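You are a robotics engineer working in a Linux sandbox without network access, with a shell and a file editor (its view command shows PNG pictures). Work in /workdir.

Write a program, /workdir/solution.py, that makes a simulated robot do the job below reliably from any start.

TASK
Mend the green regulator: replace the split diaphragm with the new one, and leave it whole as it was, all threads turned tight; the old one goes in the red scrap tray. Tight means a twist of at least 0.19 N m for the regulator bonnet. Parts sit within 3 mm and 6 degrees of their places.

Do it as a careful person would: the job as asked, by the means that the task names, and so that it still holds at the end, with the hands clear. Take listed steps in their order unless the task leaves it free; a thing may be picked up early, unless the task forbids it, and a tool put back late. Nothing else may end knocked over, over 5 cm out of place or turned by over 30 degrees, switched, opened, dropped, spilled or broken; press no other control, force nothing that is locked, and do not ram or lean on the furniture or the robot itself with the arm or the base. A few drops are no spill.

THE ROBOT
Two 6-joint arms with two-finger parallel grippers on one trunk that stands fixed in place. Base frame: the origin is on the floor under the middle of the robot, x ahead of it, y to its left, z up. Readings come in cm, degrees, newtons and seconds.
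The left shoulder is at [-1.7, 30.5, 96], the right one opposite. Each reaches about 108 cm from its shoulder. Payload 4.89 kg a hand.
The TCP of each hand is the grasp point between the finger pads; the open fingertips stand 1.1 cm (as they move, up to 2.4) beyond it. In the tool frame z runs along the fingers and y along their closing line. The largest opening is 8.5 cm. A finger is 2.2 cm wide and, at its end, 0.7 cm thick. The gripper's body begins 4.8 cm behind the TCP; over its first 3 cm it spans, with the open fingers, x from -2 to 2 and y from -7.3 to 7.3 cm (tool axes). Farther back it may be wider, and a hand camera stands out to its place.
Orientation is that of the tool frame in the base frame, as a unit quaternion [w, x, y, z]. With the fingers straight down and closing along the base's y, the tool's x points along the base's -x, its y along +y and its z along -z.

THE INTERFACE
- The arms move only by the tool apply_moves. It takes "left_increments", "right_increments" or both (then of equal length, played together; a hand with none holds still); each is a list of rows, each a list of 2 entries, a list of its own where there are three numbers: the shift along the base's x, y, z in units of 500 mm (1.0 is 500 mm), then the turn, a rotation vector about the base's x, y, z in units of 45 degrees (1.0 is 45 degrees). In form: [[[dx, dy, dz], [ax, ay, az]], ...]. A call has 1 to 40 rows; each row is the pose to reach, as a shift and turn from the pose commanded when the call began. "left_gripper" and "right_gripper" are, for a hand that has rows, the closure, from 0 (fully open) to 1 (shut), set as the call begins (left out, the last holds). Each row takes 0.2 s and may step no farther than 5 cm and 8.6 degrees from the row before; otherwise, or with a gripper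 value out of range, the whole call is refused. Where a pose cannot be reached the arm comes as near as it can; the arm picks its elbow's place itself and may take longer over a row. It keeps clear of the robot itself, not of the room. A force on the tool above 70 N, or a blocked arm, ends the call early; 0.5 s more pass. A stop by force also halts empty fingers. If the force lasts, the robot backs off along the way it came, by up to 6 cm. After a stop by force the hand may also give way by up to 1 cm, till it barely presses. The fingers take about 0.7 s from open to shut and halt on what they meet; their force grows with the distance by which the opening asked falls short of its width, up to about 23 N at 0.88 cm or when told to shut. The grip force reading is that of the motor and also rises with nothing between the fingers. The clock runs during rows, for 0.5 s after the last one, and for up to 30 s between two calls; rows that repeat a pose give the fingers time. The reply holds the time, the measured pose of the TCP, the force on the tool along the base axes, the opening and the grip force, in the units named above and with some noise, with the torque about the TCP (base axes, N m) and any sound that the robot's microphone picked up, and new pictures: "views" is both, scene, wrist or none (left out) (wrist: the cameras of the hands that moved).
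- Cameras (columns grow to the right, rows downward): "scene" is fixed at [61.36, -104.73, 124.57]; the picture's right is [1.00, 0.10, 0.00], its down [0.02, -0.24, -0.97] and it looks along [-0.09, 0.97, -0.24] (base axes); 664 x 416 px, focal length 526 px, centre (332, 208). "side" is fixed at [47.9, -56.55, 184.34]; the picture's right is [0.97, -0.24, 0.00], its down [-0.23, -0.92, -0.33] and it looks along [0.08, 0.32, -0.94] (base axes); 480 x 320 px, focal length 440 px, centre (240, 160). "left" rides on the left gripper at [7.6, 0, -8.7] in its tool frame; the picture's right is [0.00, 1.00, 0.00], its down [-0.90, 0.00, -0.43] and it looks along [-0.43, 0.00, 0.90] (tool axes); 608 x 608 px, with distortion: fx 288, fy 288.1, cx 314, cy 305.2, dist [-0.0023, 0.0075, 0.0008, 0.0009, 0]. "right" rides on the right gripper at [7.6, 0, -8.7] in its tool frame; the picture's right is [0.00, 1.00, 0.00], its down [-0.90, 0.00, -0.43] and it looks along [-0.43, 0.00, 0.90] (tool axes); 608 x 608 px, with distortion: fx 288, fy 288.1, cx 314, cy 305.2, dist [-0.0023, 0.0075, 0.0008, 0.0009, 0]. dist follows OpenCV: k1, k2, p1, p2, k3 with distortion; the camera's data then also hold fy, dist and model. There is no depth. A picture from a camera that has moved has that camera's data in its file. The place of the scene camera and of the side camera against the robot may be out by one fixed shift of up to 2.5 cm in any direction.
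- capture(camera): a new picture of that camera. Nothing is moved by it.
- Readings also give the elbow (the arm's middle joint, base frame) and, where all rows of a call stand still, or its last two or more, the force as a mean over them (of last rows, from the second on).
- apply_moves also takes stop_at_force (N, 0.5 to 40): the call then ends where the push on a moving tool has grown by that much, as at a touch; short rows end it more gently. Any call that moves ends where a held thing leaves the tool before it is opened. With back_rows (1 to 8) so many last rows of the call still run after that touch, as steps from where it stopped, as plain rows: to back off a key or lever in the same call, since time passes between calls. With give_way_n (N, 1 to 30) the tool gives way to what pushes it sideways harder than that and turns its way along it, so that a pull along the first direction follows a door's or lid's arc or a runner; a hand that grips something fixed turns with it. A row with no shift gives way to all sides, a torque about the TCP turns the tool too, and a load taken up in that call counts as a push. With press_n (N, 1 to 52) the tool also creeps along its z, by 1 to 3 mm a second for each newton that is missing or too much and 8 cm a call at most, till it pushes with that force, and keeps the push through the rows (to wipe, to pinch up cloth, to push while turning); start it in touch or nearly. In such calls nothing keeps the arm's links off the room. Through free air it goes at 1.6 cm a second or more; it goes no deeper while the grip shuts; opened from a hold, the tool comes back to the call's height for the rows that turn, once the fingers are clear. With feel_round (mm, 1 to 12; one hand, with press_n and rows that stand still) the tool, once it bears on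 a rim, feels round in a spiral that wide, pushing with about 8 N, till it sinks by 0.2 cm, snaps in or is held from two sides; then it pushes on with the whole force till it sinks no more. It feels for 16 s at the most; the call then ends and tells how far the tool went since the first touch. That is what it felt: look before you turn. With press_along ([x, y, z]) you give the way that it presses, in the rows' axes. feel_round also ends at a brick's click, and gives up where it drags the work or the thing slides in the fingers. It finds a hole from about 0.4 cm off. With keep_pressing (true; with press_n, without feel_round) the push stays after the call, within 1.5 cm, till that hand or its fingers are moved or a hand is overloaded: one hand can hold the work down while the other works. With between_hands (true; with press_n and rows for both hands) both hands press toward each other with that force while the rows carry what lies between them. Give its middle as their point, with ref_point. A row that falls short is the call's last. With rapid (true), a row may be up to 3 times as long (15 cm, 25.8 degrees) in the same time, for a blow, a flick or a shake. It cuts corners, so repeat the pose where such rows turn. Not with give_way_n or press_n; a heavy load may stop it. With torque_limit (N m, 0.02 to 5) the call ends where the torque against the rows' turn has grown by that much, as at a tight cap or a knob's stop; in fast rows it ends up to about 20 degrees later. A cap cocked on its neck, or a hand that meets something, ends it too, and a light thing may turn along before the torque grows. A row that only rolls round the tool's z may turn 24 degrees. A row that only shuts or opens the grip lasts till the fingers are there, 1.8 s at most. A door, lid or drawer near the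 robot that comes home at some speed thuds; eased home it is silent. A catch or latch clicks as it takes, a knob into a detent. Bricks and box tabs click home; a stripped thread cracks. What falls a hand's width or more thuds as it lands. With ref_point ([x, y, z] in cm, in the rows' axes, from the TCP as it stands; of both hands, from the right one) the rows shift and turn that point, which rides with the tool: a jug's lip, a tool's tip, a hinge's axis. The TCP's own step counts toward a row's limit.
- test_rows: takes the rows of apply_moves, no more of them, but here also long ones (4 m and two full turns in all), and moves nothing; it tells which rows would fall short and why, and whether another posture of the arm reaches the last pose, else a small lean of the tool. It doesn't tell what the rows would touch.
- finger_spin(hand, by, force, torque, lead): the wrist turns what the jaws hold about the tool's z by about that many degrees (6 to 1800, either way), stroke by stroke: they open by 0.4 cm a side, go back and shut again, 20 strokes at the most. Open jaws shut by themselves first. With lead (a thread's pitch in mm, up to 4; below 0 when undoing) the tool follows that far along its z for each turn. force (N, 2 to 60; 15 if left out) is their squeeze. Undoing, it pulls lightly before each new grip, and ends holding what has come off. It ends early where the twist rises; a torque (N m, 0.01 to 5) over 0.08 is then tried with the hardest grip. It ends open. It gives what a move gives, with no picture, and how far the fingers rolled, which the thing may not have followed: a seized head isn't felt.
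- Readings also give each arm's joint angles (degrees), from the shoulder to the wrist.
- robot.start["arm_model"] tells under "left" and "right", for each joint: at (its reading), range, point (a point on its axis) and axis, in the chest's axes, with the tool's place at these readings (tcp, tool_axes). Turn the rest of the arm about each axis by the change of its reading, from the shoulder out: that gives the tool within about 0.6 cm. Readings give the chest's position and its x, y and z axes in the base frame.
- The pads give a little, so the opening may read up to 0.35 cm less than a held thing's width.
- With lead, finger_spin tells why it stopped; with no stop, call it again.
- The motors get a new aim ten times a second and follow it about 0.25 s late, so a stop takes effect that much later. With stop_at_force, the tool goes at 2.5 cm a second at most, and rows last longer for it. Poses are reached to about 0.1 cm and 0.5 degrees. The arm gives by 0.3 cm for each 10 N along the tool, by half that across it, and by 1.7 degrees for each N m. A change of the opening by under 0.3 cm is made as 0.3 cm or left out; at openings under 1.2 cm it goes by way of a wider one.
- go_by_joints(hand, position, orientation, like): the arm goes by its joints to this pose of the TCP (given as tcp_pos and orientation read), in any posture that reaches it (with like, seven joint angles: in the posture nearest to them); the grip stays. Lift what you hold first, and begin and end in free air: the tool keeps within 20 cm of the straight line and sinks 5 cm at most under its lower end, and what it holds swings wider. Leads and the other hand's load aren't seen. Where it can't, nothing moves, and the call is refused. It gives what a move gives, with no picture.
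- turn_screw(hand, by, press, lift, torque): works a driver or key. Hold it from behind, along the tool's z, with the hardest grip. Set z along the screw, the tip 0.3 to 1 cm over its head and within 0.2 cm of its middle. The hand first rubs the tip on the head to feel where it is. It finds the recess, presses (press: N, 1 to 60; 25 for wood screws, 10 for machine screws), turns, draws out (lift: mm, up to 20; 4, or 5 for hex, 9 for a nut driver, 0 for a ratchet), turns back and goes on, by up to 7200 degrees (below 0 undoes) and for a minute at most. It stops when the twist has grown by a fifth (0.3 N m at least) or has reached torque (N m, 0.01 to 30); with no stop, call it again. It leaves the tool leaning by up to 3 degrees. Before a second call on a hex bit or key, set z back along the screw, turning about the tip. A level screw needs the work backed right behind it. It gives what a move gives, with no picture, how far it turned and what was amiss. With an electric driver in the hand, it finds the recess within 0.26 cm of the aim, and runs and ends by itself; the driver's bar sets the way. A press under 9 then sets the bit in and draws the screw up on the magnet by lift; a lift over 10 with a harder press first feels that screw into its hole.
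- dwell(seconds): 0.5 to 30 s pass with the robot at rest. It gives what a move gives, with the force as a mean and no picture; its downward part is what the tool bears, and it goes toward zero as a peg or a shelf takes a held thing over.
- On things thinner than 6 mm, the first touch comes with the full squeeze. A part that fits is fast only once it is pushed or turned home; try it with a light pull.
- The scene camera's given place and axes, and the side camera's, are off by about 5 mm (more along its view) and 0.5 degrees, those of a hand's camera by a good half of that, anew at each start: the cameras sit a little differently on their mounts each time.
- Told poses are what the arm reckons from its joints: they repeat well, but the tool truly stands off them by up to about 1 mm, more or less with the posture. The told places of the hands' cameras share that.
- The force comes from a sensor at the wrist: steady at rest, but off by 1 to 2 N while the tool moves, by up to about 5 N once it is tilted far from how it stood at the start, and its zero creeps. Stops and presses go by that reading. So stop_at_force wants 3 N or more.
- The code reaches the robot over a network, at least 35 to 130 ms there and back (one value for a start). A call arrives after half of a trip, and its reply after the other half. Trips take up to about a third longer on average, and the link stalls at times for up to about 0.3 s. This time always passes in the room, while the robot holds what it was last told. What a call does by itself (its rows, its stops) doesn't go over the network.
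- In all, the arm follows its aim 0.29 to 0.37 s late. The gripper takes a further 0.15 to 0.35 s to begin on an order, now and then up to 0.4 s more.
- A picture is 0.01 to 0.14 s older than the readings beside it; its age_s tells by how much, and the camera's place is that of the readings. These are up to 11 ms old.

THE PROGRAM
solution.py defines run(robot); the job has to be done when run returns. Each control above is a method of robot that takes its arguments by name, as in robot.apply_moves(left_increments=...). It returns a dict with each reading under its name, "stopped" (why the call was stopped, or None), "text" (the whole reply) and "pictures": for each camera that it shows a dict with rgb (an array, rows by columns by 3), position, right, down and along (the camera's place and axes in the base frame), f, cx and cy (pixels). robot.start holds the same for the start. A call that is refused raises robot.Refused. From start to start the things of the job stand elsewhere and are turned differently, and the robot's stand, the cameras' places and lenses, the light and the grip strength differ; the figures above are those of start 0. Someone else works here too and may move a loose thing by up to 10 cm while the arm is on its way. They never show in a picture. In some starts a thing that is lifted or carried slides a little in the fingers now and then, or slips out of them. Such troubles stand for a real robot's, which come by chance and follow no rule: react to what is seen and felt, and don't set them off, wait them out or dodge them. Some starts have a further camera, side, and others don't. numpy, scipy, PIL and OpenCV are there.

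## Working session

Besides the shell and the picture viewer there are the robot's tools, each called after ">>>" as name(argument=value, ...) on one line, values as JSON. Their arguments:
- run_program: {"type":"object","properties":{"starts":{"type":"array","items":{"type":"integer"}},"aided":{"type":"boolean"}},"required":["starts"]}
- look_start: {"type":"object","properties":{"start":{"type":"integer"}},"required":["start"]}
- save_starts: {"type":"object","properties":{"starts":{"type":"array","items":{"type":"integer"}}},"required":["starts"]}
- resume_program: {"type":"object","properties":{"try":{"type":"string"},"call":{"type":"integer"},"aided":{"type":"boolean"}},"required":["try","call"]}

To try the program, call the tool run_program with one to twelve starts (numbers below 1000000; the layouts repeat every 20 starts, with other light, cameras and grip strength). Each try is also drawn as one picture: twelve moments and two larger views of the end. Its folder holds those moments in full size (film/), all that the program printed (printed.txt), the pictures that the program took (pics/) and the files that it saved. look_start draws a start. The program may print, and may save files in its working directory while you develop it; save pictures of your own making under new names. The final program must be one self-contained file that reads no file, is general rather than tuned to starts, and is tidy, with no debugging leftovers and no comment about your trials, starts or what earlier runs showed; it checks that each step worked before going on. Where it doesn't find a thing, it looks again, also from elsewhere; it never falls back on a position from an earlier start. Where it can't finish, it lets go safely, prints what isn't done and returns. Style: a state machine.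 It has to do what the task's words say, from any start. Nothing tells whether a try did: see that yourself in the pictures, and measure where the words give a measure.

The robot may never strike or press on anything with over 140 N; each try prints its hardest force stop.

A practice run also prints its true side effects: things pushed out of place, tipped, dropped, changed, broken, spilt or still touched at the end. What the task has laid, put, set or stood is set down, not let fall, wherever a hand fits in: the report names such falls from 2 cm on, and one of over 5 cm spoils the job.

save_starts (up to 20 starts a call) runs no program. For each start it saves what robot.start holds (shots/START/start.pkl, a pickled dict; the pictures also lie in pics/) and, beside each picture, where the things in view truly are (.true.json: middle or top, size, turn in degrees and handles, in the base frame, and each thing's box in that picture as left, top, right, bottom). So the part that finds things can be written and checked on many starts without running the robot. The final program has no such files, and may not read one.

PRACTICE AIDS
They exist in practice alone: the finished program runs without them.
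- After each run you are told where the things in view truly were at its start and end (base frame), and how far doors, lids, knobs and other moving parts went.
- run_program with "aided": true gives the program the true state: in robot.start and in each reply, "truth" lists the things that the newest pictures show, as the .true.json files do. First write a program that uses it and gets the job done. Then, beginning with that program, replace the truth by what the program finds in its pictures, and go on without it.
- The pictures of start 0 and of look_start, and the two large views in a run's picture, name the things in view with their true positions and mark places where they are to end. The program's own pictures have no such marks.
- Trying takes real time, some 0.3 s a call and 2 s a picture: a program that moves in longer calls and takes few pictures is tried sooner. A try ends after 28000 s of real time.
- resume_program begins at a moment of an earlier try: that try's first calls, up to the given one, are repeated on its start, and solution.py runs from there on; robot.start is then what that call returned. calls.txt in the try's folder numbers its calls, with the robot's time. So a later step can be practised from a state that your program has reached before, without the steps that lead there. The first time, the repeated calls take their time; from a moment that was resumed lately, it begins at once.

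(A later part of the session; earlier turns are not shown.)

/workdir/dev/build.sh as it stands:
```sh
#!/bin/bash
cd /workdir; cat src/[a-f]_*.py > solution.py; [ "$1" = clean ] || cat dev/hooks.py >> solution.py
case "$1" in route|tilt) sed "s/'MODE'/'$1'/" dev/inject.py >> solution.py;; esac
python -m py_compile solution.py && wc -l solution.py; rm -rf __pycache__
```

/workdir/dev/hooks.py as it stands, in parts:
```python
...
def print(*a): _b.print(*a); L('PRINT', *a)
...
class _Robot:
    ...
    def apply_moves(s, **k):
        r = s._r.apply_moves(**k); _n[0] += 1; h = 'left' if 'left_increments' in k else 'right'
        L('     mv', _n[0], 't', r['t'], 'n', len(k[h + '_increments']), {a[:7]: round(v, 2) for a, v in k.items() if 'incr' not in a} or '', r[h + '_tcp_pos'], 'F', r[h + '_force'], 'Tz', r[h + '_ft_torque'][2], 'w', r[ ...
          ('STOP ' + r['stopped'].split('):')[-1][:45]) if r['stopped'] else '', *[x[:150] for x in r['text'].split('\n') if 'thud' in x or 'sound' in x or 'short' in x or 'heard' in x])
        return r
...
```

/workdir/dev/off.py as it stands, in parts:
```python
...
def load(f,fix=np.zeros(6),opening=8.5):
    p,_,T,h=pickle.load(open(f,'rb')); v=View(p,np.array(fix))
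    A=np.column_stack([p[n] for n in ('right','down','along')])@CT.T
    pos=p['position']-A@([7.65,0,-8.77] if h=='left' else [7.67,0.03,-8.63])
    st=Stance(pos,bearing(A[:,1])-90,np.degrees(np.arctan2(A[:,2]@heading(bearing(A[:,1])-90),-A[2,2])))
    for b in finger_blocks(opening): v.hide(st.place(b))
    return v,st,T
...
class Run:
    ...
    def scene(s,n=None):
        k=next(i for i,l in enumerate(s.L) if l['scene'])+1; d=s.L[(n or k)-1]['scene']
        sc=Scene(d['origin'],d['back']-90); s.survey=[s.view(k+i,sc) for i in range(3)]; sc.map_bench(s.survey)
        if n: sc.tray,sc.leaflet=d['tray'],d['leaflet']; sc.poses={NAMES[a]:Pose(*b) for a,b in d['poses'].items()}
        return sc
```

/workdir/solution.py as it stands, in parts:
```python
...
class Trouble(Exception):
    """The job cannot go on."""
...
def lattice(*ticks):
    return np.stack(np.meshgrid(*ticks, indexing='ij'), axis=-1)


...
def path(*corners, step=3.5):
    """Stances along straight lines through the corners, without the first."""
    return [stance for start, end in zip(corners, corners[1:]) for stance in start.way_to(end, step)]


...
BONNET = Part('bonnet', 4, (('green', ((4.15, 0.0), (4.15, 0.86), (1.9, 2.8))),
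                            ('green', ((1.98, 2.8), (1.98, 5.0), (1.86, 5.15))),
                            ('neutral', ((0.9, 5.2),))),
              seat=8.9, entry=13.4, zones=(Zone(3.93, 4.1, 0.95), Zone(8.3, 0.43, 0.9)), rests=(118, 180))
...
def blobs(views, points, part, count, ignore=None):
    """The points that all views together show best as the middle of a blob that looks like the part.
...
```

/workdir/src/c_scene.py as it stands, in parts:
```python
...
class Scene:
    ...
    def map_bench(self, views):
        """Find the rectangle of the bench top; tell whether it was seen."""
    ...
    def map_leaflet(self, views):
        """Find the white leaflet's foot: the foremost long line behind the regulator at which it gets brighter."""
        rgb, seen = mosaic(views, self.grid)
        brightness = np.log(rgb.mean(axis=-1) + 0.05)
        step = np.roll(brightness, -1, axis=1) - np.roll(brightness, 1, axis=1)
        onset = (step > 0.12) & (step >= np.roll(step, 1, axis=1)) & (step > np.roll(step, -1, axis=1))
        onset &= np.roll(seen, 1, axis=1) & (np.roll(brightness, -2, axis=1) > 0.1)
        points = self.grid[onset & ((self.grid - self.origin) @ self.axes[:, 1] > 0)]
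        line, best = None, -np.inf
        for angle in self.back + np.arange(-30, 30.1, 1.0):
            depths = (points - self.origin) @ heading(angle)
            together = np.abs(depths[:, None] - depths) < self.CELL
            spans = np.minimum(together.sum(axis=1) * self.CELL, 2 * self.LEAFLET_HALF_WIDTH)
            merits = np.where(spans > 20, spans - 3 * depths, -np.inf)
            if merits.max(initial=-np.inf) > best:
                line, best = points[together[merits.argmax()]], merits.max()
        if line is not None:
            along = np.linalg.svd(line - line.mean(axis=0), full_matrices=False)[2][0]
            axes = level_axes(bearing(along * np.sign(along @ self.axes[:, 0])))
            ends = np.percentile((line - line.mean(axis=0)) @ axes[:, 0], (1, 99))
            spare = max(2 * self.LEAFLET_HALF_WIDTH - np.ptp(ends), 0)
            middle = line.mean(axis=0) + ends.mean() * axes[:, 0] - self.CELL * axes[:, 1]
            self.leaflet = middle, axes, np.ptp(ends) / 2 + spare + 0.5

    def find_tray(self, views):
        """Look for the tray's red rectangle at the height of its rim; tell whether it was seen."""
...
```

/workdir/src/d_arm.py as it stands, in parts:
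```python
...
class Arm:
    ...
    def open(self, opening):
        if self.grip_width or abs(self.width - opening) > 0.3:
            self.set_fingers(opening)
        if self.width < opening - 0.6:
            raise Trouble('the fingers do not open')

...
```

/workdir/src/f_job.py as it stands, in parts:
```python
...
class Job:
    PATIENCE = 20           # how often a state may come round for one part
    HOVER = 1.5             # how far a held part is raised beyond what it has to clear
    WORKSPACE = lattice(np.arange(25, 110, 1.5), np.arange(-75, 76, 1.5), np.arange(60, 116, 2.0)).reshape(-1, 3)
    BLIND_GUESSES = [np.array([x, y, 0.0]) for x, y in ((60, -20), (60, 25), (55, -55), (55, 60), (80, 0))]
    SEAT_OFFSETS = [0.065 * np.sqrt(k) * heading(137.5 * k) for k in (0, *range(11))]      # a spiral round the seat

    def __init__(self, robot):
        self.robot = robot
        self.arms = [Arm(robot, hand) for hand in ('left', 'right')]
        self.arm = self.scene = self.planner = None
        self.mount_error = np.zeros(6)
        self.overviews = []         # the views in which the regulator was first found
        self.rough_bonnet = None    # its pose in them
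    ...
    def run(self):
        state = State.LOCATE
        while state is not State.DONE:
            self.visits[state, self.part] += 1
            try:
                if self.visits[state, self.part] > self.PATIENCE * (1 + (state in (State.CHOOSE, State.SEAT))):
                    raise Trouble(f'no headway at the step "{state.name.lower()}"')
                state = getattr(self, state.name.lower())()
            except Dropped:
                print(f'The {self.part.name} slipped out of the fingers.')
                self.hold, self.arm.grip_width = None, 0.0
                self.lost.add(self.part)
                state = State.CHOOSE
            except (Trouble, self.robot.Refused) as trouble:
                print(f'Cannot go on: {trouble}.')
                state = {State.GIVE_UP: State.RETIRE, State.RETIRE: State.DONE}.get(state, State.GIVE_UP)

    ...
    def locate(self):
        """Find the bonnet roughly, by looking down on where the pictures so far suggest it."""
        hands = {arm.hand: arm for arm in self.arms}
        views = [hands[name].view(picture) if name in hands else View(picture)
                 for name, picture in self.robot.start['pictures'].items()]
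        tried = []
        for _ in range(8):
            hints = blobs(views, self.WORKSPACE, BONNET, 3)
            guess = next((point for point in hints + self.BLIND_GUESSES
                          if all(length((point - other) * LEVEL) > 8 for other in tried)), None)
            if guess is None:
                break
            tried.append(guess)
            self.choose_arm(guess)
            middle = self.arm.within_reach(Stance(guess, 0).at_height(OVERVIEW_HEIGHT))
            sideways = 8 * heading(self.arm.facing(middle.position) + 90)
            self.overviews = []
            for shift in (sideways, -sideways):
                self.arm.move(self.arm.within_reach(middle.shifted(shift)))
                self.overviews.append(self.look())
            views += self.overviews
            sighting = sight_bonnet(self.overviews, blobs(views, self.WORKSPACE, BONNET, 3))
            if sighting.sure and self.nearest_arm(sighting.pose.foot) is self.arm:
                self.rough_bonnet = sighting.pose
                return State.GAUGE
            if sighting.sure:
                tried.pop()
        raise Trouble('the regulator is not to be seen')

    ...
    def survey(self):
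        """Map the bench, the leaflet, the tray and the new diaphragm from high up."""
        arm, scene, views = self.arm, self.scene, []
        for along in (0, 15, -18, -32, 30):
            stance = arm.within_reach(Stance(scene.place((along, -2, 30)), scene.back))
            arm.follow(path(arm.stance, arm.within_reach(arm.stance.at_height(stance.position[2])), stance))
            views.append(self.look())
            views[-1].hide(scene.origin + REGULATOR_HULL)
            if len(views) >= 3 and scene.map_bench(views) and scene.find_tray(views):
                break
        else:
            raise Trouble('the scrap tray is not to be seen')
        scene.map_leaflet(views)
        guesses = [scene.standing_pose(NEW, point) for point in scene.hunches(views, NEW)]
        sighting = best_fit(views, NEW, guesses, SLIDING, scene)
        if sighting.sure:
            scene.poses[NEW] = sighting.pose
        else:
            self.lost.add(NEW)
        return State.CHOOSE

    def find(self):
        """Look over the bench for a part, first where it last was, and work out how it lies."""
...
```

```bash
cd /workdir; python - <<'E'
import sys; sys.path.insert(0,'/tmp'); from sub import sub
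sub('f_job.py', """    BLIND_GUESSES = [np.array([x, y, 0.0]) for x, y in ((60, -20), (60, 25), (55, -55), (55, 60), (80, 0))]
""", """    SWEEP = list(lattice([55, 80], [-20, 20, -55, 55], [0.0]).reshape(-1, 3))    # where to look when nothing shows
""")
sub('f_job.py', """        for _ in range(8):
            hints = blobs(views, self.WORKSPACE, BONNET, 3)
            guess = next((point for point in hints + self.BLIND_GUESSES
""", """        for _ in range(12):
            hints = blobs(views, self.WORKSPACE, BONNET, 3)
            guess = next((point for point in hints + self.SWEEP
""")
sub('f_job.py', """            except (Trouble, self.robot.Refused) as trouble:
""", """            except Exception as trouble:        # also a refused call: whatever it is, the hand must be made safe
""")
sub('f_job.py', """            if len(views) >= 3 and scene.map_bench(views) and scene.find_tray(views):
                break
        else:
            raise Trouble('the scrap tray is not to be seen')
        scene.map_leaflet(views)
""", """            if len(views) >= 3 and scene.map_bench(views) and all([scene.find_tray(views), scene.map_leaflet(views)]):
                break
        if not scene.tray:
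            raise Trouble('the scrap tray is not to be seen')
""")
sub('c_scene.py', """        \"\"\"Find the white leaflet's foot: the foremost long line behind the regulator at which it gets brighter.\"\"\"
""", """        \"\"\"Find the white leaflet's foot; tell whether it was seen.

        It is the foremost long line behind the regulator at which the bench gets brighter.
        \"\"\"
""")
sub('c_scene.py', """            self.leaflet = middle, axes, np.ptp(ends) / 2 + spare + 0.5
""", """            self.leaflet = middle, axes, np.ptp(ends) / 2 + spare + 0.5
        return line is not None
""")
E
dev/build.sh clean; awk 'length>120{print FILENAME": "FNR": "length}' src/*; grep -n -i -E "truth|open\(|pickle|start [0-9]|trial|debug" solution.py; cp -r src /tmp/src_022
```

```text
1741 solution.py
1015:    def open(self, opening):
1360:        arm.open(FULL_OPENING)
1619:        self.arm.open(KNOB.width + 1.8)
1690:            arm.open(opening)
1707:            arm.open(plan.opening)
1727:        arm.open(min(arm.grip_width + play, FULL_OPENING))
```

>>> run_program(starts=[100,101,102,103,104,105,106,107,117,118,119,109])

```text
start 100: the program ran to its end; ended at 583 s after 323 calls; force stops 0; side effects: none; picture: runs/022_start100/film.png
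truly, at the start (base frame, cm): new diaphragm middle [48.9, -16.0, 91.2], turned -149.0 degrees; regulator bonnet middle [63.5, -21.4, 101.5], turned -45.0 degrees; red scrap tray top [74.0, -37.9, 90.4], turned -66.0 degrees; regulator leaflet middle [74.8, -9.0, 103.3], turned -45.0 degrees
truly, at the end (base frame, cm): new diaphragm middle [63.5, -21.4, 100.0], turned -149.0 degrees; regulator bonnet middle [63.5, -21.4, 101.5], turned -32.0 degrees; split diaphragm middle [74.0, -38.1, 91.6], turned -45.0 degrees; red scrap tray top [74.0, -37.9, 90.4], turned -66.0 degrees
Done: the regulator is whole on its new diaphragm, its bonnet tight, the old diaphragm in the tray.

start 101: the program ran to its end; ended at 593 s after 339 calls; force stops 0; side effects: none; picture: runs/022_start101/film.png
truly, at the start (base frame, cm): new diaphragm middle [64.5, 37.9, 91.2], turned 24.0 degrees; regulator bonnet middle [74.1, 31.7, 101.5], turned -45.0 degrees; red scrap tray top [90.8, 13.0, 90.4], turned -30.0 degrees
truly, at the end (base frame, cm): new diaphragm middle [74.1, 31.6, 100.0], turned 9.0 degrees; regulator bonnet middle [74.1, 31.7, 101.5], turned -33.0 degrees; split diaphragm middle [89.5, 13.5, 91.6], turned -45.0 degrees; red scrap tray top [90.8, 13.0, 90.4], turned -30.0 degrees
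Done: the regulator is whole on its new diaphragm, its bonnet tight, the old diaphragm in the tray.

start 102: the program ran to its end; ended at 602 s after 356 calls; force stops 0; side effects: none; picture: runs/022_start102/film.png
truly, at the start (base frame, cm): new diaphragm middle [45.5, -1.9, 91.2], turned 158.0 degrees; regulator bonnet middle [67.0, -17.8, 101.5], turned -45.0 degrees; red scrap tray top [82.4, -40.6, 90.4], turned -50.0 degrees
truly, at the end (base frame, cm): new diaphragm middle [67.1, -17.9, 100.0], turned 158.0 degrees; regulator bonnet middle [67.0, -17.8, 101.5], turned -40.0 degrees; split diaphragm middle [82.1, -40.8, 91.6], turned -45.0 degrees; red scrap tray top [82.4, -40.6, 90.4], turned -50.0 degrees
Done: the regulator is whole on its new diaphragm, its bonnet tight, the old diaphragm in the tray.

start 103: the program ran to its end; ended at 784 s after 421 calls; force stops 0; side effects: none; picture: runs/022_start103/film.png
truly, at the start (base frame, cm): new diaphragm middle [56.2, -10.5, 91.2], turned -23.0 degrees; regulator bonnet middle [67.0, -17.8, 101.5], turned -45.0 degrees; red scrap tray top [80.1, -37.0, 90.4], turned -49.0 degrees
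truly, at the end (base frame, cm): new diaphragm middle [67.0, -17.9, 100.0], turned 40.0 degrees; regulator bonnet middle [67.0, -17.8, 101.5], turned -40.0 degrees; split diaphragm middle [80.1, -37.1, 91.6], turned -45.0 degrees; red scrap tray top [80.1, -37.0, 90.4], turned -49.0 degrees
The pressure plate slipped out of the fingers.
Done: the regulator is whole on its new diaphragm, its bonnet tight, the old diaphragm in the tray.

start 104: the program ran to its end; ended at 569 s after 310 calls; force stops 0; side effects: none; picture: runs/022_start104/film.png
truly, at the start (base frame, cm): new diaphragm middle [55.5, -23.3, 91.2], turned -41.0 degrees; regulator bonnet middle [67.0, -24.9, 101.5], turned -45.0 degrees; red scrap tray top [72.9, -39.9, 90.4], turned -50.0 degrees
truly, at the end (base frame, cm): new diaphragm middle [67.0, -24.9, 100.0], turned -40.0 degrees; regulator bonnet middle [67.0, -24.9, 101.5], turned -33.0 degrees; split diaphragm middle [72.6, -40.3, 91.6], turned -45.0 degrees; red scrap tray top [72.9, -39.9, 90.4], turned -50.0 degrees
Done: the regulator is whole on its new diaphragm, its bonnet tight, the old diaphragm in the tray.

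start 105: the program ran to its end; ended at 609 s after 346 calls; force stops 0; side effects: none; picture: runs/022_start105/film.png
truly, at the start (base frame, cm): new diaphragm middle [79.1, 19.1, 91.2], turned -128.0 degrees; regulator bonnet middle [74.1, 31.7, 101.5], turned -45.0 degrees; red scrap tray top [90.5, 11.6, 90.4], turned -36.0 degrees
truly, at the end (base frame, cm): new diaphragm middle [74.1, 31.7, 100.0], turned -128.0 degrees; regulator bonnet middle [74.1, 31.7, 101.5], turned -33.0 degrees; split diaphragm middle [89.4, 12.1, 91.6], turned -45.0 degrees; red scrap tray top [90.5, 11.6, 90.4], turned -36.0 degrees
The bonnet slipped out of the fingers.
Done: the regulator is whole on its new diaphragm, its bonnet tight, the old diaphragm in the tray.

start 106: the program ran to its end; ended at 564 s after 323 calls; force stops 0; side effects: none; picture: runs/022_start106/film.png
truly, at the start (base frame, cm): new diaphragm middle [50.9, -10.3, 91.2], turned -100.0 degrees; regulator bonnet middle [63.5, -21.4, 101.5], turned -45.0 degrees; red scrap tray top [80.6, -37.0, 90.4], turned -41.0 degrees; regulator leaflet middle [70.3, -2.7, 103.3], turned -44.0 degrees
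truly, at the end (base frame, cm): new diaphragm middle [63.5, -21.3, 100.0], turned -101.0 degrees; regulator bonnet middle [63.5, -21.4, 101.5], turned -38.0 degrees; split diaphragm middle [80.5, -37.2, 91.6], turned -45.0 degrees; red scrap tray top [80.6, -37.0, 90.4], turned -41.0 degrees
Done: the regulator is whole on its new diaphragm, its bonnet tight, the old diaphragm in the tray.

start 107: the program ran to its end; ended at 590 s after 325 calls; force stops 0; side effects: none; picture: runs/022_start107/film.png
truly, at the start (base frame, cm): new diaphragm middle [55.2, -22.4, 91.2], turned 88.0 degrees; regulator bonnet middle [67.0, -24.9, 101.5], turned -45.0 degrees; red scrap tray top [82.9, -45.5, 90.4], turned -20.0 degrees
truly, at the end (base frame, cm): new diaphragm middle [67.0, -24.9, 100.0], turned 88.0 degrees; regulator bonnet middle [67.0, -24.9, 101.5], turned -33.0 degrees; split diaphragm middle [82.9, -45.9, 91.6], turned -49.0 degrees; red scrap tray top [82.9, -45.5, 90.4], turned -20.0 degrees
Done: the regulator is whole on its new diaphragm, its bonnet tight, the old diaphragm in the tray.

start 117: the program ran to its end; ended at 580 s after 311 calls; force stops 0; side effects: none; picture: runs/022_start117/film.png
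truly, at the start (base frame, cm): new diaphragm middle [54.0, -5.7, 91.2], turned 15.0 degrees; regulator bonnet middle [63.5, -14.3, 101.5], turned -45.0 degrees; red scrap tray top [73.2, -31.1, 90.4], turned -41.0 degrees; red scrap tray middle [73.2, -31.1, 91.5], turned -41.0 degrees
truly, at the end (base frame, cm): new diaphragm middle [63.5, -14.3, 100.0], turned 15.0 degrees; regulator bonnet middle [63.5, -14.3, 101.5], turned -60.0 degrees; split diaphragm middle [73.0, -31.3, 91.6], turned -45.0 degrees; red scrap tray top [73.2, -31.1, 90.4], turned -41.0 degrees
Done: the regulator is whole on its new diaphragm, its bonnet tight, the old diaphragm in the tray.

start 118: the program ran to its end; ended at 596 s after 311 calls; force stops 0; side effects: none; picture: runs/022_start118/film.png
truly, at the start (base frame, cm): new diaphragm middle [68.0, 27.3, 91.2], turned -107.0 degrees; regulator bonnet middle [81.2, 24.6, 101.5], turned -45.0 degrees; red scrap tray top [88.4, 8.9, 90.4], turned -51.0 degrees
truly, at the end (base frame, cm): new diaphragm middle [81.1, 24.6, 100.0], turned -107.0 degrees; regulator bonnet middle [81.2, 24.6, 101.5], turned -31.0 degrees; split diaphragm middle [85.9, 9.7, 91.6], turned -45.0 degrees; red scrap tray top [88.4, 8.9, 90.4], turned -51.0 degrees
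Done: the regulator is whole on its new diaphragm, its bonnet tight, the old diaphragm in the tray.

start 119: the program ran to its end; ended at 831 s after 445 calls; force stops 0; side effects: none; picture: runs/022_start119/film.png
truly, at the start (base frame, cm): new diaphragm middle [52.5, -6.4, 91.2], turned -83.0 degrees; regulator bonnet middle [67.0, -17.8, 101.5], turned -45.0 degrees; red scrap tray top [81.3, -40.1, 90.4], turned -46.0 degrees
truly, at the end (base frame, cm): new diaphragm middle [67.1, -17.9, 100.0], turned -83.0 degrees; regulator bonnet middle [67.0, -17.8, 101.5], turned 2.0 degrees; split diaphragm middle [81.1, -40.5, 91.6], turned -46.0 degrees; red scrap tray top [81.3, -40.1, 90.4], turned -46.0 degrees
The bonnet slipped out of the fingers.
Done: the regulator is whole on its new diaphragm, its bonnet tight, the old diaphragm in the tray.

start 109: the program ran to its end; ended at 585 s after 323 calls; force stops 0; side effects: none; picture: runs/022_start109/film.png
truly, at the start (base frame, cm): new diaphragm middle [56.2, -23.9, 91.2], turned 179.0 degrees; regulator bonnet middle [70.6, -28.4, 101.5], turned -45.0 degrees; red scrap tray top [76.3, -42.4, 90.4], turned -56.0 degrees; red scrap tray middle [76.3, -42.4, 91.5], turned -56.0 degrees
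truly, at the end (base frame, cm): new diaphragm middle [70.5, -28.4, 100.0], turned 178.0 degrees; regulator bonnet middle [70.6, -28.4, 101.5], turned -30.0 degrees; split diaphragm middle [76.2, -42.7, 91.6], turned -45.0 degrees; red scrap tray top [76.3, -42.4, 90.4], turned -56.0 degrees
Done: the regulator is whole on its new diaphragm, its bonnet tight, the old diaphragm in the tray.
```

```bash
cd /workdir; ls runs/022_start119 runs/022_start119/film; tail -45 runs/022_start119/calls.txt | cut -c1-260
```

```text
runs/022_start119:
calls.txt
film
film.png
pics
printed.txt
solution.py

runs/022_start119/film:
00_0s.png
01_38s.png
02_64s.png
03_104s.png
04_150s.png
05_194s.png
06_274s.png
07_344s.png
08_480s.png
09_661s.png
10_740s.png
11_831s.png
401 728.2 s apply_moves
402 729.2 s apply_moves
403 730.1 s apply_moves
404 731.0 s apply_moves
405 733.8 s apply_moves
406 734.9 s apply_moves
407 740.5 s apply_moves
408 745.0 s apply_moves
409 746.8 s apply_moves
410 752.3 s apply_moves
411 756.9 s apply_moves
412 757.9 s apply_moves
413 758.8 s apply_moves
414 759.8 s apply_moves
415 761.7 s apply_moves
416 762.7 s apply_moves
417 768.2 s apply_moves
418 772.8 s apply_moves
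419 774.6 s apply_moves
420 780.1 s apply_moves
421 784.7 s apply_moves
422 785.6 s apply_moves
423 786.6 s apply_moves
424 787.5 s apply_moves
425 789.5 s apply_moves
426 790.5 s apply_moves
427 796.0 s apply_moves
428 800.3 s apply_moves
429 801.3 s apply_moves
430 802.3 s apply_moves
431 803.2 s apply_moves
432 804.2 s apply_moves
433 805.9 s apply_moves
434 807.5 s apply_moves
435 808.5 s apply_moves
436 810.3 s apply_moves
437 815.3 s apply_moves
438 815.4 s capture
439 816.4 s apply_moves
440 820.6 s apply_moves
441 820.7 s capture
442 821.8 s apply_moves
443 826.0 s apply_moves
444 826.1 s capture
445 830.9 s apply_moves
```

View /workdir/runs/022_start119/film.png

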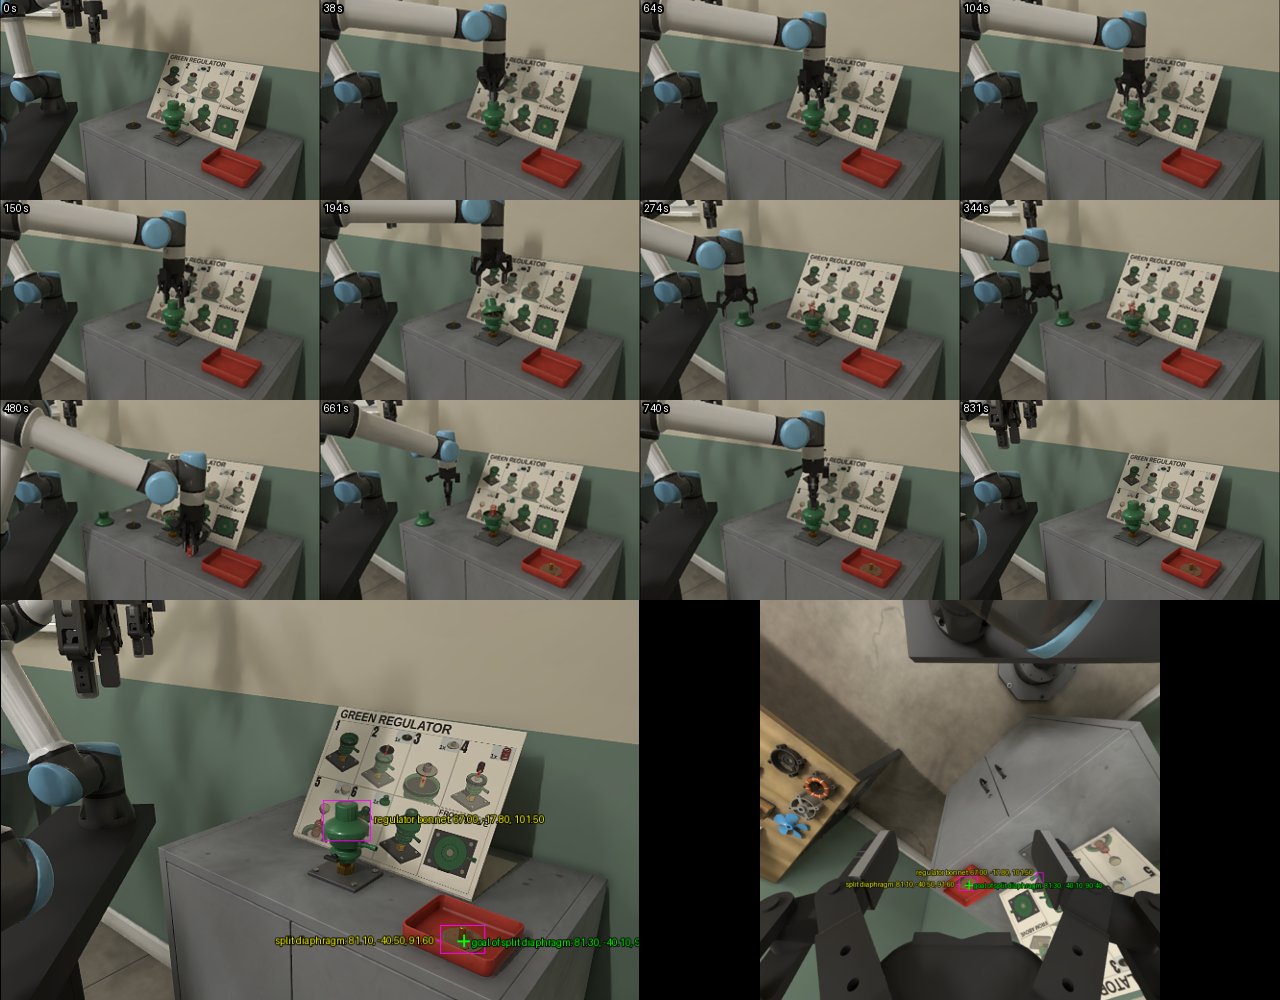

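```bash
cd /workdir; cp solution.py /tmp/solution_022.py; dev/build.sh
```

```text
1815 solution.py
```

>>> run_program(starts=[119,103,105], aided=true)

```text
start 119: the program ran to its end; ended at 604 s after 331 calls; force stops 0; side effects: none; picture: runs/023_start119/film.png
truly, at the start (base frame, cm): new diaphragm middle [52.5, -6.4, 91.2], turned -83.0 degrees; regulator bonnet middle [67.0, -17.8, 101.5], turned -45.0 degrees; red scrap tray top [81.3, -40.1, 90.4], turned -46.0 degrees
truly, at the end (base frame, cm): new diaphragm middle [67.1, -17.8, 100.0], turned -84.0 degrees; regulator bonnet middle [67.0, -17.8, 101.5], turned -61.0 degrees; split diaphragm middle [81.2, -40.5, 91.6], turned -45.0 degrees; red scrap tray top [81.3, -40.1, 90.4], turned -46.0 degrees
The new diaphragm has slid in the fingers.
Done: the regulator is whole on its new diaphragm, its bonnet tight, the old diaphragm in the tray.
pics 55 calls 331 cpu 12 extra {('SEAT', 'range spr'): 2}

start 103: the program ran to its end; ended at 602 s after 319 calls; force stops 0; side effects: none; picture: runs/023_start103/film.png
truly, at the start (base frame, cm): new diaphragm middle [56.2, -10.5, 91.2], turned -23.0 degrees; regulator bonnet middle [67.0, -17.8, 101.5], turned -45.0 degrees; red scrap tray top [80.1, -37.0, 90.4], turned -49.0 degrees
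truly, at the end (base frame, cm): new diaphragm middle [67.1, -17.9, 100.0], turned -23.0 degrees; regulator bonnet middle [67.0, -17.8, 101.5], turned -40.0 degrees; split diaphragm middle [80.0, -37.0, 91.6], turned -45.0 degrees; red scrap tray top [80.1, -37.0, 90.4], turned -49.0 degrees
Done: the regulator is whole on its new diaphragm, its bonnet tight, the old diaphragm in the tray.
pics 54 calls 319 cpu 12 extra {}

start 105: the program ran to its end; ended at 578 s after 343 calls; force stops 0; side effects: none; picture: runs/023_start105/film.png
truly, at the start (base frame, cm): new diaphragm middle [79.1, 19.1, 91.2], turned -128.0 degrees; regulator bonnet middle [74.1, 31.7, 101.5], turned -45.0 degrees; red scrap tray top [90.5, 11.6, 90.4], turned -36.0 degrees
truly, at the end (base frame, cm): new diaphragm middle [74.2, 31.7, 100.0], turned -128.0 degrees; regulator bonnet middle [74.1, 31.7, 101.5], turned -31.0 degrees; split diaphragm middle [89.4, 12.2, 91.6], turned -45.0 degrees; red scrap tray top [90.5, 11.6, 90.4], turned -36.0 degrees
The bonnet has slid in the fingers.
Done: the regulator is whole on its new diaphragm, its bonnet tight, the old diaphragm in the tray.
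pics 56 calls 343 cpu 13 extra {('SEAT', 'pressure '): 2, ('SEAT', 'range spr'): 2}
```

```bash
cd /workdir; cat > solution.py <<'E'
def run(robot):
    print('held', robot.start['right_ft_torque'], robot.start['right_width'], robot.start['right_tcp_pos'])
    r = robot.apply_moves(right_increments=[[[0,0,0],[0,0,0]]]*4, right_gripper=0.33)
    print('open', r['right_ft_torque'], r['right_width'])
    r = robot.apply_moves(right_increments=[[[0,0,0],[0,0,0]]]*4, right_gripper=1.0)
    for i in range(4):
        r = robot.apply_moves(right_increments=[[[0,0,0],[0,0,2/45]]])
        print('undo', r['right_ft_torque'][2], r['right_joint angles'][6])
E
```

```text
(no output)
```

>>> resume_program(try="022_start119", call=432)

```text
start 119: the program ran to its end; ended at 812 s after 6 calls; force stops 0; side effects: mend bonnet is still touched; picture: runs/024_start119/film.png
truly, at the start (base frame, cm): new diaphragm middle [52.5, -6.4, 91.2], turned -83.0 degrees; regulator bonnet middle [67.0, -17.8, 101.5], turned -45.0 degrees; red scrap tray top [81.3, -40.1, 90.4], turned -46.0 degrees
truly, at the end (base frame, cm): new diaphragm middle [67.1, -17.9, 100.0], turned -83.0 degrees; regulator bonnet middle [67.0, -17.8, 101.5], turned 7.0 degrees; split diaphragm middle [81.1, -40.5, 91.6], turned -46.0 degrees; red scrap tray top [81.3, -40.1, 90.4], turned -46.0 degrees; regulator leaflet middle [79.4, -7.4, 103.3], turned -47.0 degrees; red scrap tray middle [81.3, -40.1, 91.5], turned -46.0 degrees
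held [0.02, -0.13, 0.37] 3.92 [67.01, -17.94, 104.27]
open [0.03, -0.09, 0.01] 5.76
undo -0.32 141.3
undo -0.34 139.4
undo -0.34 137.3
undo -0.3 135.4
```

```bash
cd /workdir; cp /tmp/solution_022.py solution.py; cat > dev/t25.py <<'E'
import sys,glob,re
for d in sorted(sum((glob.glob(g) for g in sys.argv[1:]),[])):
    t=open(d+'/log.txt').read()
    i=t.rfind('== tighten'); j=t.find('== choose',i)
    out=[]
    for l in t[i:j].split('\n'):
        m=re.search(r' n (\d+) (\{.*\})? ?\[.*Tz (\S+) w (\S+) j7 (\S+)',l)
        if m and float(m[4])<4.2: out.append(f"{m[3]}@{float(m[5]):.0f}")
    i=t.find('== unscrew'); j=t.find('== unscrew',i+5); un=[]
    for l in t[i:j].split('\n'):
        m=re.search(r' n (\d+) (\{.*\})? ?\[.*Tz (\S+) w (\S+) j7 (\S+)',l)
        if m and float(m[4])<4.2: un.append(f"{m[3]}@{float(m[5]):.0f}")
    print(d[5:],*out,' | ',*un[:2])
E
python dev/t25.py 'runs/019_*' 'runs/021_*' 'runs/023_*'
```

```text
019_start48 0.0@-150 0.45@-149  |  0.01@150 -0.04@110
019_start49 0.01@-150 0.07@-147 0.05@18 -0.21@120 0.23@121 0.27@124 0.3@126 0.32@129 0.37@132 0.36@134 0.57@136  |  -0.01@150 -0.02@110
019_start50 -0.03@-151 0.4@-149  |  0.0@150 -0.05@110
019_start51 -0.02@-150 0.01@-148 0.0@18 -0.27@124 0.2@125 0.24@128 0.28@130 0.31@133 0.32@135 0.33@138 0.8@139  |  -0.02@150 -0.06@110
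019_start52 -0.01@-150 0.04@-147 0.05@18 -0.2@130 0.25@131 0.27@134 0.36@136 0.34@139 0.36@141 0.37@144 0.52@146  |  -0.01@150 -0.17@110
019_start53 -0.01@-151 0.37@-149 0.34@-146 0.75@-145  |  0.0@150 -0.05@110
019_start54 -0.01@-150 0.03@-147 0.04@18 -0.23@124 0.22@126 0.25@128 0.3@131 0.31@133 0.34@136 0.35@138 0.51@140  |  0.02@150 -0.03@110
019_start55 -0.02@-150 0.04@-148 0.05@18 -0.22@131 0.25@132 0.27@135 0.32@137 0.33@140 0.36@142 0.37@145 0.62@147  |  0.03@150 -0.02@110
019_start56 0.0@-150 0.36@-148 0.43@-146  |  0.02@150 -0.04@110
019_start57 0.04@-151 0.47@-149  |  0.0@150 -0.09@110
019_start58 0.02@150 0.04@148 0.04@-18 -0.21@-117 0.26@-119 0.28@-121 0.32@-124 0.35@-126 0.35@-129 0.35@-131 0.58@-133  |  0.0@-150 -0.02@-110
019_start59 0.02@-151 0.37@-149 0.48@-147  |  0.02@150 -0.03@110
021_start65 0.02@150 0.03@148 0.04@-19 -0.22@-124 0.23@-125 0.27@-128 0.3@-130 0.34@-133 0.35@-135 0.35@-138 0.63@-140  |  0.0@-150 -0.05@-110
021_start66 0.05@-150 0.36@-148 0.36@-146 0.39@-143 0.39@-141 0.47@-139  |  0.0@150 -0.01@110
021_start67 -0.03@-150 0.01@-148 -0.01@18 -0.23@124 0.2@125 0.23@128 0.24@130 0.29@133 0.31@135 0.31@138 0.3@140 0.75@142  |  0.01@150 -0.04@110
021_start68 0.01@-151 0.37@-150 0.6@-148  |  0.01@150 -0.05@110
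021_start69 0.03@-150 0.06@-148 0.06@18 -0.19@121 0.26@122 0.28@125 0.34@127 0.37@130 0.36@132 0.36@135 0.82@136  |  0.01@150 -0.03@110
021_start70 0.03@-151 0.35@-149 0.55@-147  |  -0.01@150 -0.05@110
021_start71 0.01@-150 0.05@-147 0.05@19 -0.18@125 0.25@127 0.29@129 0.33@132 0.35@134 0.31@137 0.36@139 0.57@141  |  -0.06@150 0.0@110
021_start72 -0.01@-151 0.46@-149  |  0.02@150 -0.05@110
021_start73 0.0@-150 0.35@-148 0.39@-146 0.55@-144  |  -0.02@150 -0.05@110
021_start74 -0.02@-150 0.02@-148 0.02@18 -0.23@125 0.23@127 0.24@129 0.29@132 0.33@134 0.33@137 0.33@139 0.59@141  |  -0.01@150 -0.05@110
021_start75 0.03@-150 0.05@-147 0.06@18 -0.21@130 0.25@132 0.29@134 0.31@137 0.34@139 0.37@142 0.36@144 0.59@146  |  -0.02@150 0.01@110
021_start76 0.03@-150 0.37@-148 0.38@-146 0.48@-144  |  -0.03@150 -0.05@110
023_start103 0.01@-151 0.38@-149 0.36@-147 0.5@-144  |  -0.01@150 -0.03@110
023_start105 0.02@150 0.01@148 0.04@-18 -0.22@-123 0.22@-125 0.25@-127 0.29@-130 0.33@-132 0.36@-134 0.32@-137 0.38@-139 0.84@-141  |  0.03@-150 -0.04@-110
023_start119 -0.03@-150 0.02@-148 0.04@19 -0.21@131 0.24@133 0.27@135 0.32@138 0.32@140 0.35@143 0.34@145 0.44@147  |  -0.03@150 -0.17@110
```

```bash
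cd /workdir; cat > dev/t26.py <<'E'
import sys,glob,pickle,numpy as np
W={}
for d in sorted(sum((glob.glob(g) for g in sys.argv[1:]),[])):
    L=pickle.load(open(d+'/looks.pkl','rb'))
    T=L[-1]['truth']; o=np.array(L[3]['truth']['regulator bonnet']['centre'])
    first={}
    for l in L:
        for k,t in l['truth'].items(): first.setdefault(k,t)
    row=[]
    for k in ('new diaphragm','pressure plate','range spring','spring button','regulator bonnet'):
        t=T[k]; e=np.array(t['centre'])-o; f=first['split diaphragm' if k[0]=='n' else k]
        W.setdefault(k,[]).append((np.hypot(*e[:2]),t['centre'][2],t['tilt'],f['centre'][2],d[-11:]))
for k,v in W.items():
    a=np.array([x[:4] for x in v]); print(k,len(v),'max xy %.2f'%a[:,0].max(),'z',np.unique(a[:,1],return_counts=True),'first z',np.unique(a[:,3]),'max tilt',a[:,2].max(),[x[4] for x in v if x[0]>0.25 or x[2]>3])
E
python dev/t26.py 'runs/019_*' 'runs/021_*' 'runs/023_*'
```

```text
new diaphragm 27 max xy 0.14 z (array([100.]), array([27])) first z [100.] max tilt 0.0 []
pressure plate 27 max xy 0.14 z (array([99.7]), array([27])) first z [99.7] max tilt 0.0 []
range spring 27 max xy 0.14 z (array([100.9]), array([27])) first z [100.9] max tilt 0.0 []
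spring button 27 max xy 0.14 z (array([102.6]), array([27])) first z [102.6] max tilt 0.0 []
regulator bonnet 27 max xy 0.00 z (array([101.5]), array([27])) first z [101.5] max tilt 0.0 []
```

```bash
cd /workdir; dev/build.sh
```

```text
1815 solution.py
```

>>> run_program(starts=[200,201,202,203,204,205,206,207,208,209,210,211], aided=true)

```text
start 200: the program ran to its end; ended at 562 s after 311 calls; force stops 0; side effects: none; picture: runs/025_start200/film.png
truly, at the start (base frame, cm): new diaphragm middle [48.9, -16.0, 91.2], turned -149.0 degrees; regulator bonnet middle [63.5, -21.4, 101.5], turned -45.0 degrees; red scrap tray top [74.0, -37.8, 90.4], turned -66.0 degrees; regulator leaflet middle [74.8, -9.0, 103.3], turned -45.0 degrees
truly, at the end (base frame, cm): new diaphragm middle [63.5, -21.4, 100.0], turned -149.0 degrees; regulator bonnet middle [63.5, -21.4, 101.5], turned -37.0 degrees; split diaphragm middle [74.0, -38.1, 91.6], turned -45.0 degrees; red scrap tray top [74.0, -37.8, 90.4], turned -66.0 degrees
Done: the regulator is whole on its new diaphragm, its bonnet tight, the old diaphragm in the tray.
pics 54 calls 311 cpu 13 extra {}

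start 201: the program ran to its end; ended at 591 s after 315 calls; force stops 0; side effects: none; picture: runs/025_start201/film.png
truly, at the start (base frame, cm): new diaphragm middle [64.5, 37.9, 91.2], turned 24.0 degrees; regulator bonnet middle [74.1, 31.7, 101.5], turned -45.0 degrees; red scrap tray top [90.8, 13.0, 90.4], turned -30.0 degrees
truly, at the end (base frame, cm): new diaphragm middle [74.1, 31.7, 100.0], turned 9.0 degrees; regulator bonnet middle [74.1, 31.7, 101.5], turned -32.0 degrees; split diaphragm middle [89.7, 13.4, 91.6], turned -45.0 degrees; red scrap tray top [90.8, 13.0, 90.4], turned -30.0 degrees
Done: the regulator is whole on its new diaphragm, its bonnet tight, the old diaphragm in the tray.
pics 54 calls 315 cpu 12 extra {}

start 202: the program ran to its end; ended at 608 s after 319 calls; force stops 0; side effects: none; picture: runs/025_start202/film.png
truly, at the start (base frame, cm): new diaphragm middle [45.5, -1.9, 91.2], turned 158.0 degrees; regulator bonnet middle [67.0, -17.8, 101.5], turned -45.0 degrees; red scrap tray top [82.4, -40.6, 90.4], turned -50.0 degrees
truly, at the end (base frame, cm): new diaphragm middle [67.0, -17.8, 100.0], turned 158.0 degrees; regulator bonnet middle [67.0, -17.8, 101.5], turned -40.0 degrees; split diaphragm middle [82.0, -40.7, 91.6], turned -45.0 degrees; red scrap tray top [82.4, -40.6, 90.4], turned -50.0 degrees
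Done: the regulator is whole on its new diaphragm, its bonnet tight, the old diaphragm in the tray.
pics 54 calls 319 cpu 13 extra {}

start 203: the program ran to its end; ended at 576 s after 313 calls; force stops 0; side effects: none; picture: runs/025_start203/film.png
truly, at the start (base frame, cm): new diaphragm middle [56.2, -10.5, 91.2], turned -23.0 degrees; regulator bonnet middle [67.0, -17.8, 101.5], turned -45.0 degrees; red scrap tray top [80.1, -37.0, 90.4], turned -49.0 degrees
truly, at the end (base frame, cm): new diaphragm middle [67.1, -17.8, 100.0], turned -23.0 degrees; regulator bonnet middle [67.0, -17.8, 101.5], turned -41.0 degrees; split diaphragm middle [80.0, -37.0, 91.6], turned -45.0 degrees; red scrap tray top [80.1, -37.0, 90.4], turned -49.0 degrees
Done: the regulator is whole on its new diaphragm, its bonnet tight, the old diaphragm in the tray.
pics 54 calls 313 cpu 12 extra {}

start 204: the program ran to its end; ended at 582 s after 320 calls; force stops 0; side effects: none; picture: runs/025_start204/film.png
truly, at the start (base frame, cm): new diaphragm middle [55.5, -23.3, 91.2], turned -41.0 degrees; regulator bonnet middle [67.0, -24.9, 101.5], turned -45.0 degrees; red scrap tray top [72.9, -39.9, 90.4], turned -50.0 degrees
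truly, at the end (base frame, cm): new diaphragm middle [67.0, -24.9, 100.0], turned -40.0 degrees; regulator bonnet middle [67.0, -24.9, 101.5], turned -33.0 degrees; split diaphragm middle [72.7, -40.1, 91.6], turned -45.0 degrees; red scrap tray top [72.9, -39.9, 90.4], turned -50.0 degrees
Done: the regulator is whole on its new diaphragm, its bonnet tight, the old diaphragm in the tray.
pics 55 calls 320 cpu 12 extra {('SEAT', 'pressure '): 2}

start 205: the program ran to its end; ended at 581 s after 338 calls; force stops 0; side effects: none; picture: runs/025_start205/film.png
truly, at the start (base frame, cm): new diaphragm middle [79.1, 19.1, 91.2], turned -128.0 degrees; regulator bonnet middle [74.1, 31.7, 101.5], turned -45.0 degrees; red scrap tray top [90.5, 11.6, 90.4], turned -36.0 degrees
truly, at the end (base frame, cm): new diaphragm middle [74.1, 31.7, 100.0], turned -128.0 degrees; regulator bonnet middle [74.1, 31.7, 101.5], turned -33.0 degrees; split diaphragm middle [89.4, 12.1, 91.6], turned -45.0 degrees; red scrap tray top [90.5, 11.6, 90.4], turned -36.0 degrees
Done: the regulator is whole on its new diaphragm, its bonnet tight, the old diaphragm in the tray.
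pics 61 calls 338 cpu 16 extra {('SEAT', 'range spr'): 2, ('FIND', 'spring bu'): 1}

start 206: the program ran to its end; ended at 596 s after 336 calls; force stops 0; side effects: none; picture: runs/025_start206/film.png
truly, at the start (base frame, cm): new diaphragm middle [50.9, -10.3, 91.2], turned -100.0 degrees; regulator bonnet middle [63.5, -21.4, 101.5], turned -45.0 degrees; red scrap tray top [80.6, -37.0, 90.4], turned -41.0 degrees; regulator leaflet middle [70.3, -2.8, 103.3], turned -44.0 degrees
truly, at the end (base frame, cm): new diaphragm middle [63.6, -21.3, 100.0], turned -147.0 degrees; regulator bonnet middle [63.5, -21.4, 101.5], turned -37.0 degrees; split diaphragm middle [80.5, -37.2, 91.6], turned -45.0 degrees; red scrap tray top [80.6, -37.0, 90.4], turned -41.0 degrees
Done: the regulator is whole on its new diaphragm, its bonnet tight, the old diaphragm in the tray.
pics 59 calls 336 cpu 20 extra {('FIND', 'new diaph'): 1}

start 207: the program ran to its end; ended at 573 s after 325 calls; force stops 0; side effects: none; picture: runs/025_start207/film.png
truly, at the start (base frame, cm): new diaphragm middle [55.2, -22.4, 91.2], turned 88.0 degrees; regulator bonnet middle [67.0, -24.9, 101.5], turned -45.0 degrees; red scrap tray top [82.9, -45.6, 90.4], turned -20.0 degrees
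truly, at the end (base frame, cm): new diaphragm middle [67.1, -24.9, 100.0], turned 88.0 degrees; regulator bonnet middle [67.0, -24.9, 101.5], turned -34.0 degrees; split diaphragm middle [82.9, -45.9, 91.6], turned -45.0 degrees; red scrap tray top [82.9, -45.6, 90.4], turned -20.0 degrees
Done: the regulator is whole on its new diaphragm, its bonnet tight, the old diaphragm in the tray.
pics 55 calls 325 cpu 12 extra {('SEAT', 'pressure '): 2}

start 208: the program ran to its end; ended at 593 s after 313 calls; force stops 0; side effects: none; picture: runs/025_start208/film.png
truly, at the start (base frame, cm): new diaphragm middle [45.5, 5.5, 91.2], turned 37.0 degrees; regulator bonnet middle [67.0, -10.8, 101.5], turned -45.0 degrees; red scrap tray top [90.6, -24.7, 90.4], turned -25.0 degrees
truly, at the end (base frame, cm): new diaphragm middle [67.0, -10.8, 100.0], turned 38.0 degrees; regulator bonnet middle [67.0, -10.8, 101.5], turned -59.0 degrees; split diaphragm middle [90.5, -24.6, 91.6], turned -45.0 degrees; red scrap tray top [90.6, -24.7, 90.4], turned -25.0 degrees
Done: the regulator is whole on its new diaphragm, its bonnet tight, the old diaphragm in the tray.
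pics 54 calls 313 cpu 13 extra {}

start 209: the program ran to its end; ended at 715 s after 398 calls; force stops 0; side effects: none; picture: runs/025_start209/film.png
truly, at the start (base frame, cm): new diaphragm middle [56.1, -23.9, 91.2], turned 179.0 degrees; regulator bonnet middle [70.6, -28.4, 101.5], turned -45.0 degrees; red scrap tray top [76.3, -42.4, 90.4], turned -56.0 degrees
truly, at the end (base frame, cm): new diaphragm middle [70.5, -28.3, 100.0], turned 179.0 degrees; regulator bonnet middle [70.6, -28.4, 101.5], turned -31.0 degrees; split diaphragm middle [76.2, -42.6, 91.6], turned -45.0 degrees; red scrap tray top [76.3, -42.4, 90.4], turned -56.0 degrees
The pressure plate slipped out of the fingers.
Done: the regulator is whole on its new diaphragm, its bonnet tight, the old diaphragm in the tray.
pics 72 calls 398 cpu 28 extra {('FIND', 'pressure '): 2, ('SEAT', 'pressure '): 6}

start 210: the program ran to its end; ended at 612 s after 333 calls; force stops 0; side effects: none; picture: runs/025_start210/film.png
truly, at the start (base frame, cm): new diaphragm middle [50.3, 2.3, 91.2], turned 167.0 degrees; regulator bonnet middle [63.5, -14.3, 101.5], turned -45.0 degrees; red scrap tray top [79.1, -33.2, 90.4], turned -38.0 degrees
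truly, at the end (base frame, cm): new diaphragm middle [63.6, -14.4, 100.0], turned 168.0 degrees; regulator bonnet middle [63.5, -14.3, 101.5], turned -45.0 degrees; split diaphragm middle [79.0, -33.3, 91.6], turned -45.0 degrees; red scrap tray top [79.1, -33.2, 90.4], turned -38.0 degrees
Done: the regulator is whole on its new diaphragm, its bonnet tight, the old diaphragm in the tray.
pics 56 calls 333 cpu 13 extra {('SEAT', 'pressure '): 3}

start 211: the program ran to its end; ended at 557 s after 312 calls; force stops 0; side effects: none; picture: runs/025_start211/film.png
truly, at the start (base frame, cm): new diaphragm middle [56.3, -26.0, 91.2], turned 6.0 degrees; regulator bonnet middle [67.0, -24.9, 101.5], turned -45.0 degrees; red scrap tray top [81.5, -47.8, 90.4], turned -47.0 degrees
truly, at the end (base frame, cm): new diaphragm middle [67.1, -24.9, 100.0], turned 6.0 degrees; regulator bonnet middle [67.0, -24.9, 101.5], turned -41.0 degrees; split diaphragm middle [81.2, -48.1, 91.6], turned -45.0 degrees; red scrap tray top [81.5, -47.7, 90.4], turned -47.0 degrees
Done: the regulator is whole on its new diaphragm, its bonnet tight, the old diaphragm in the tray.
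pics 54 calls 312 cpu 11 extra {}
```

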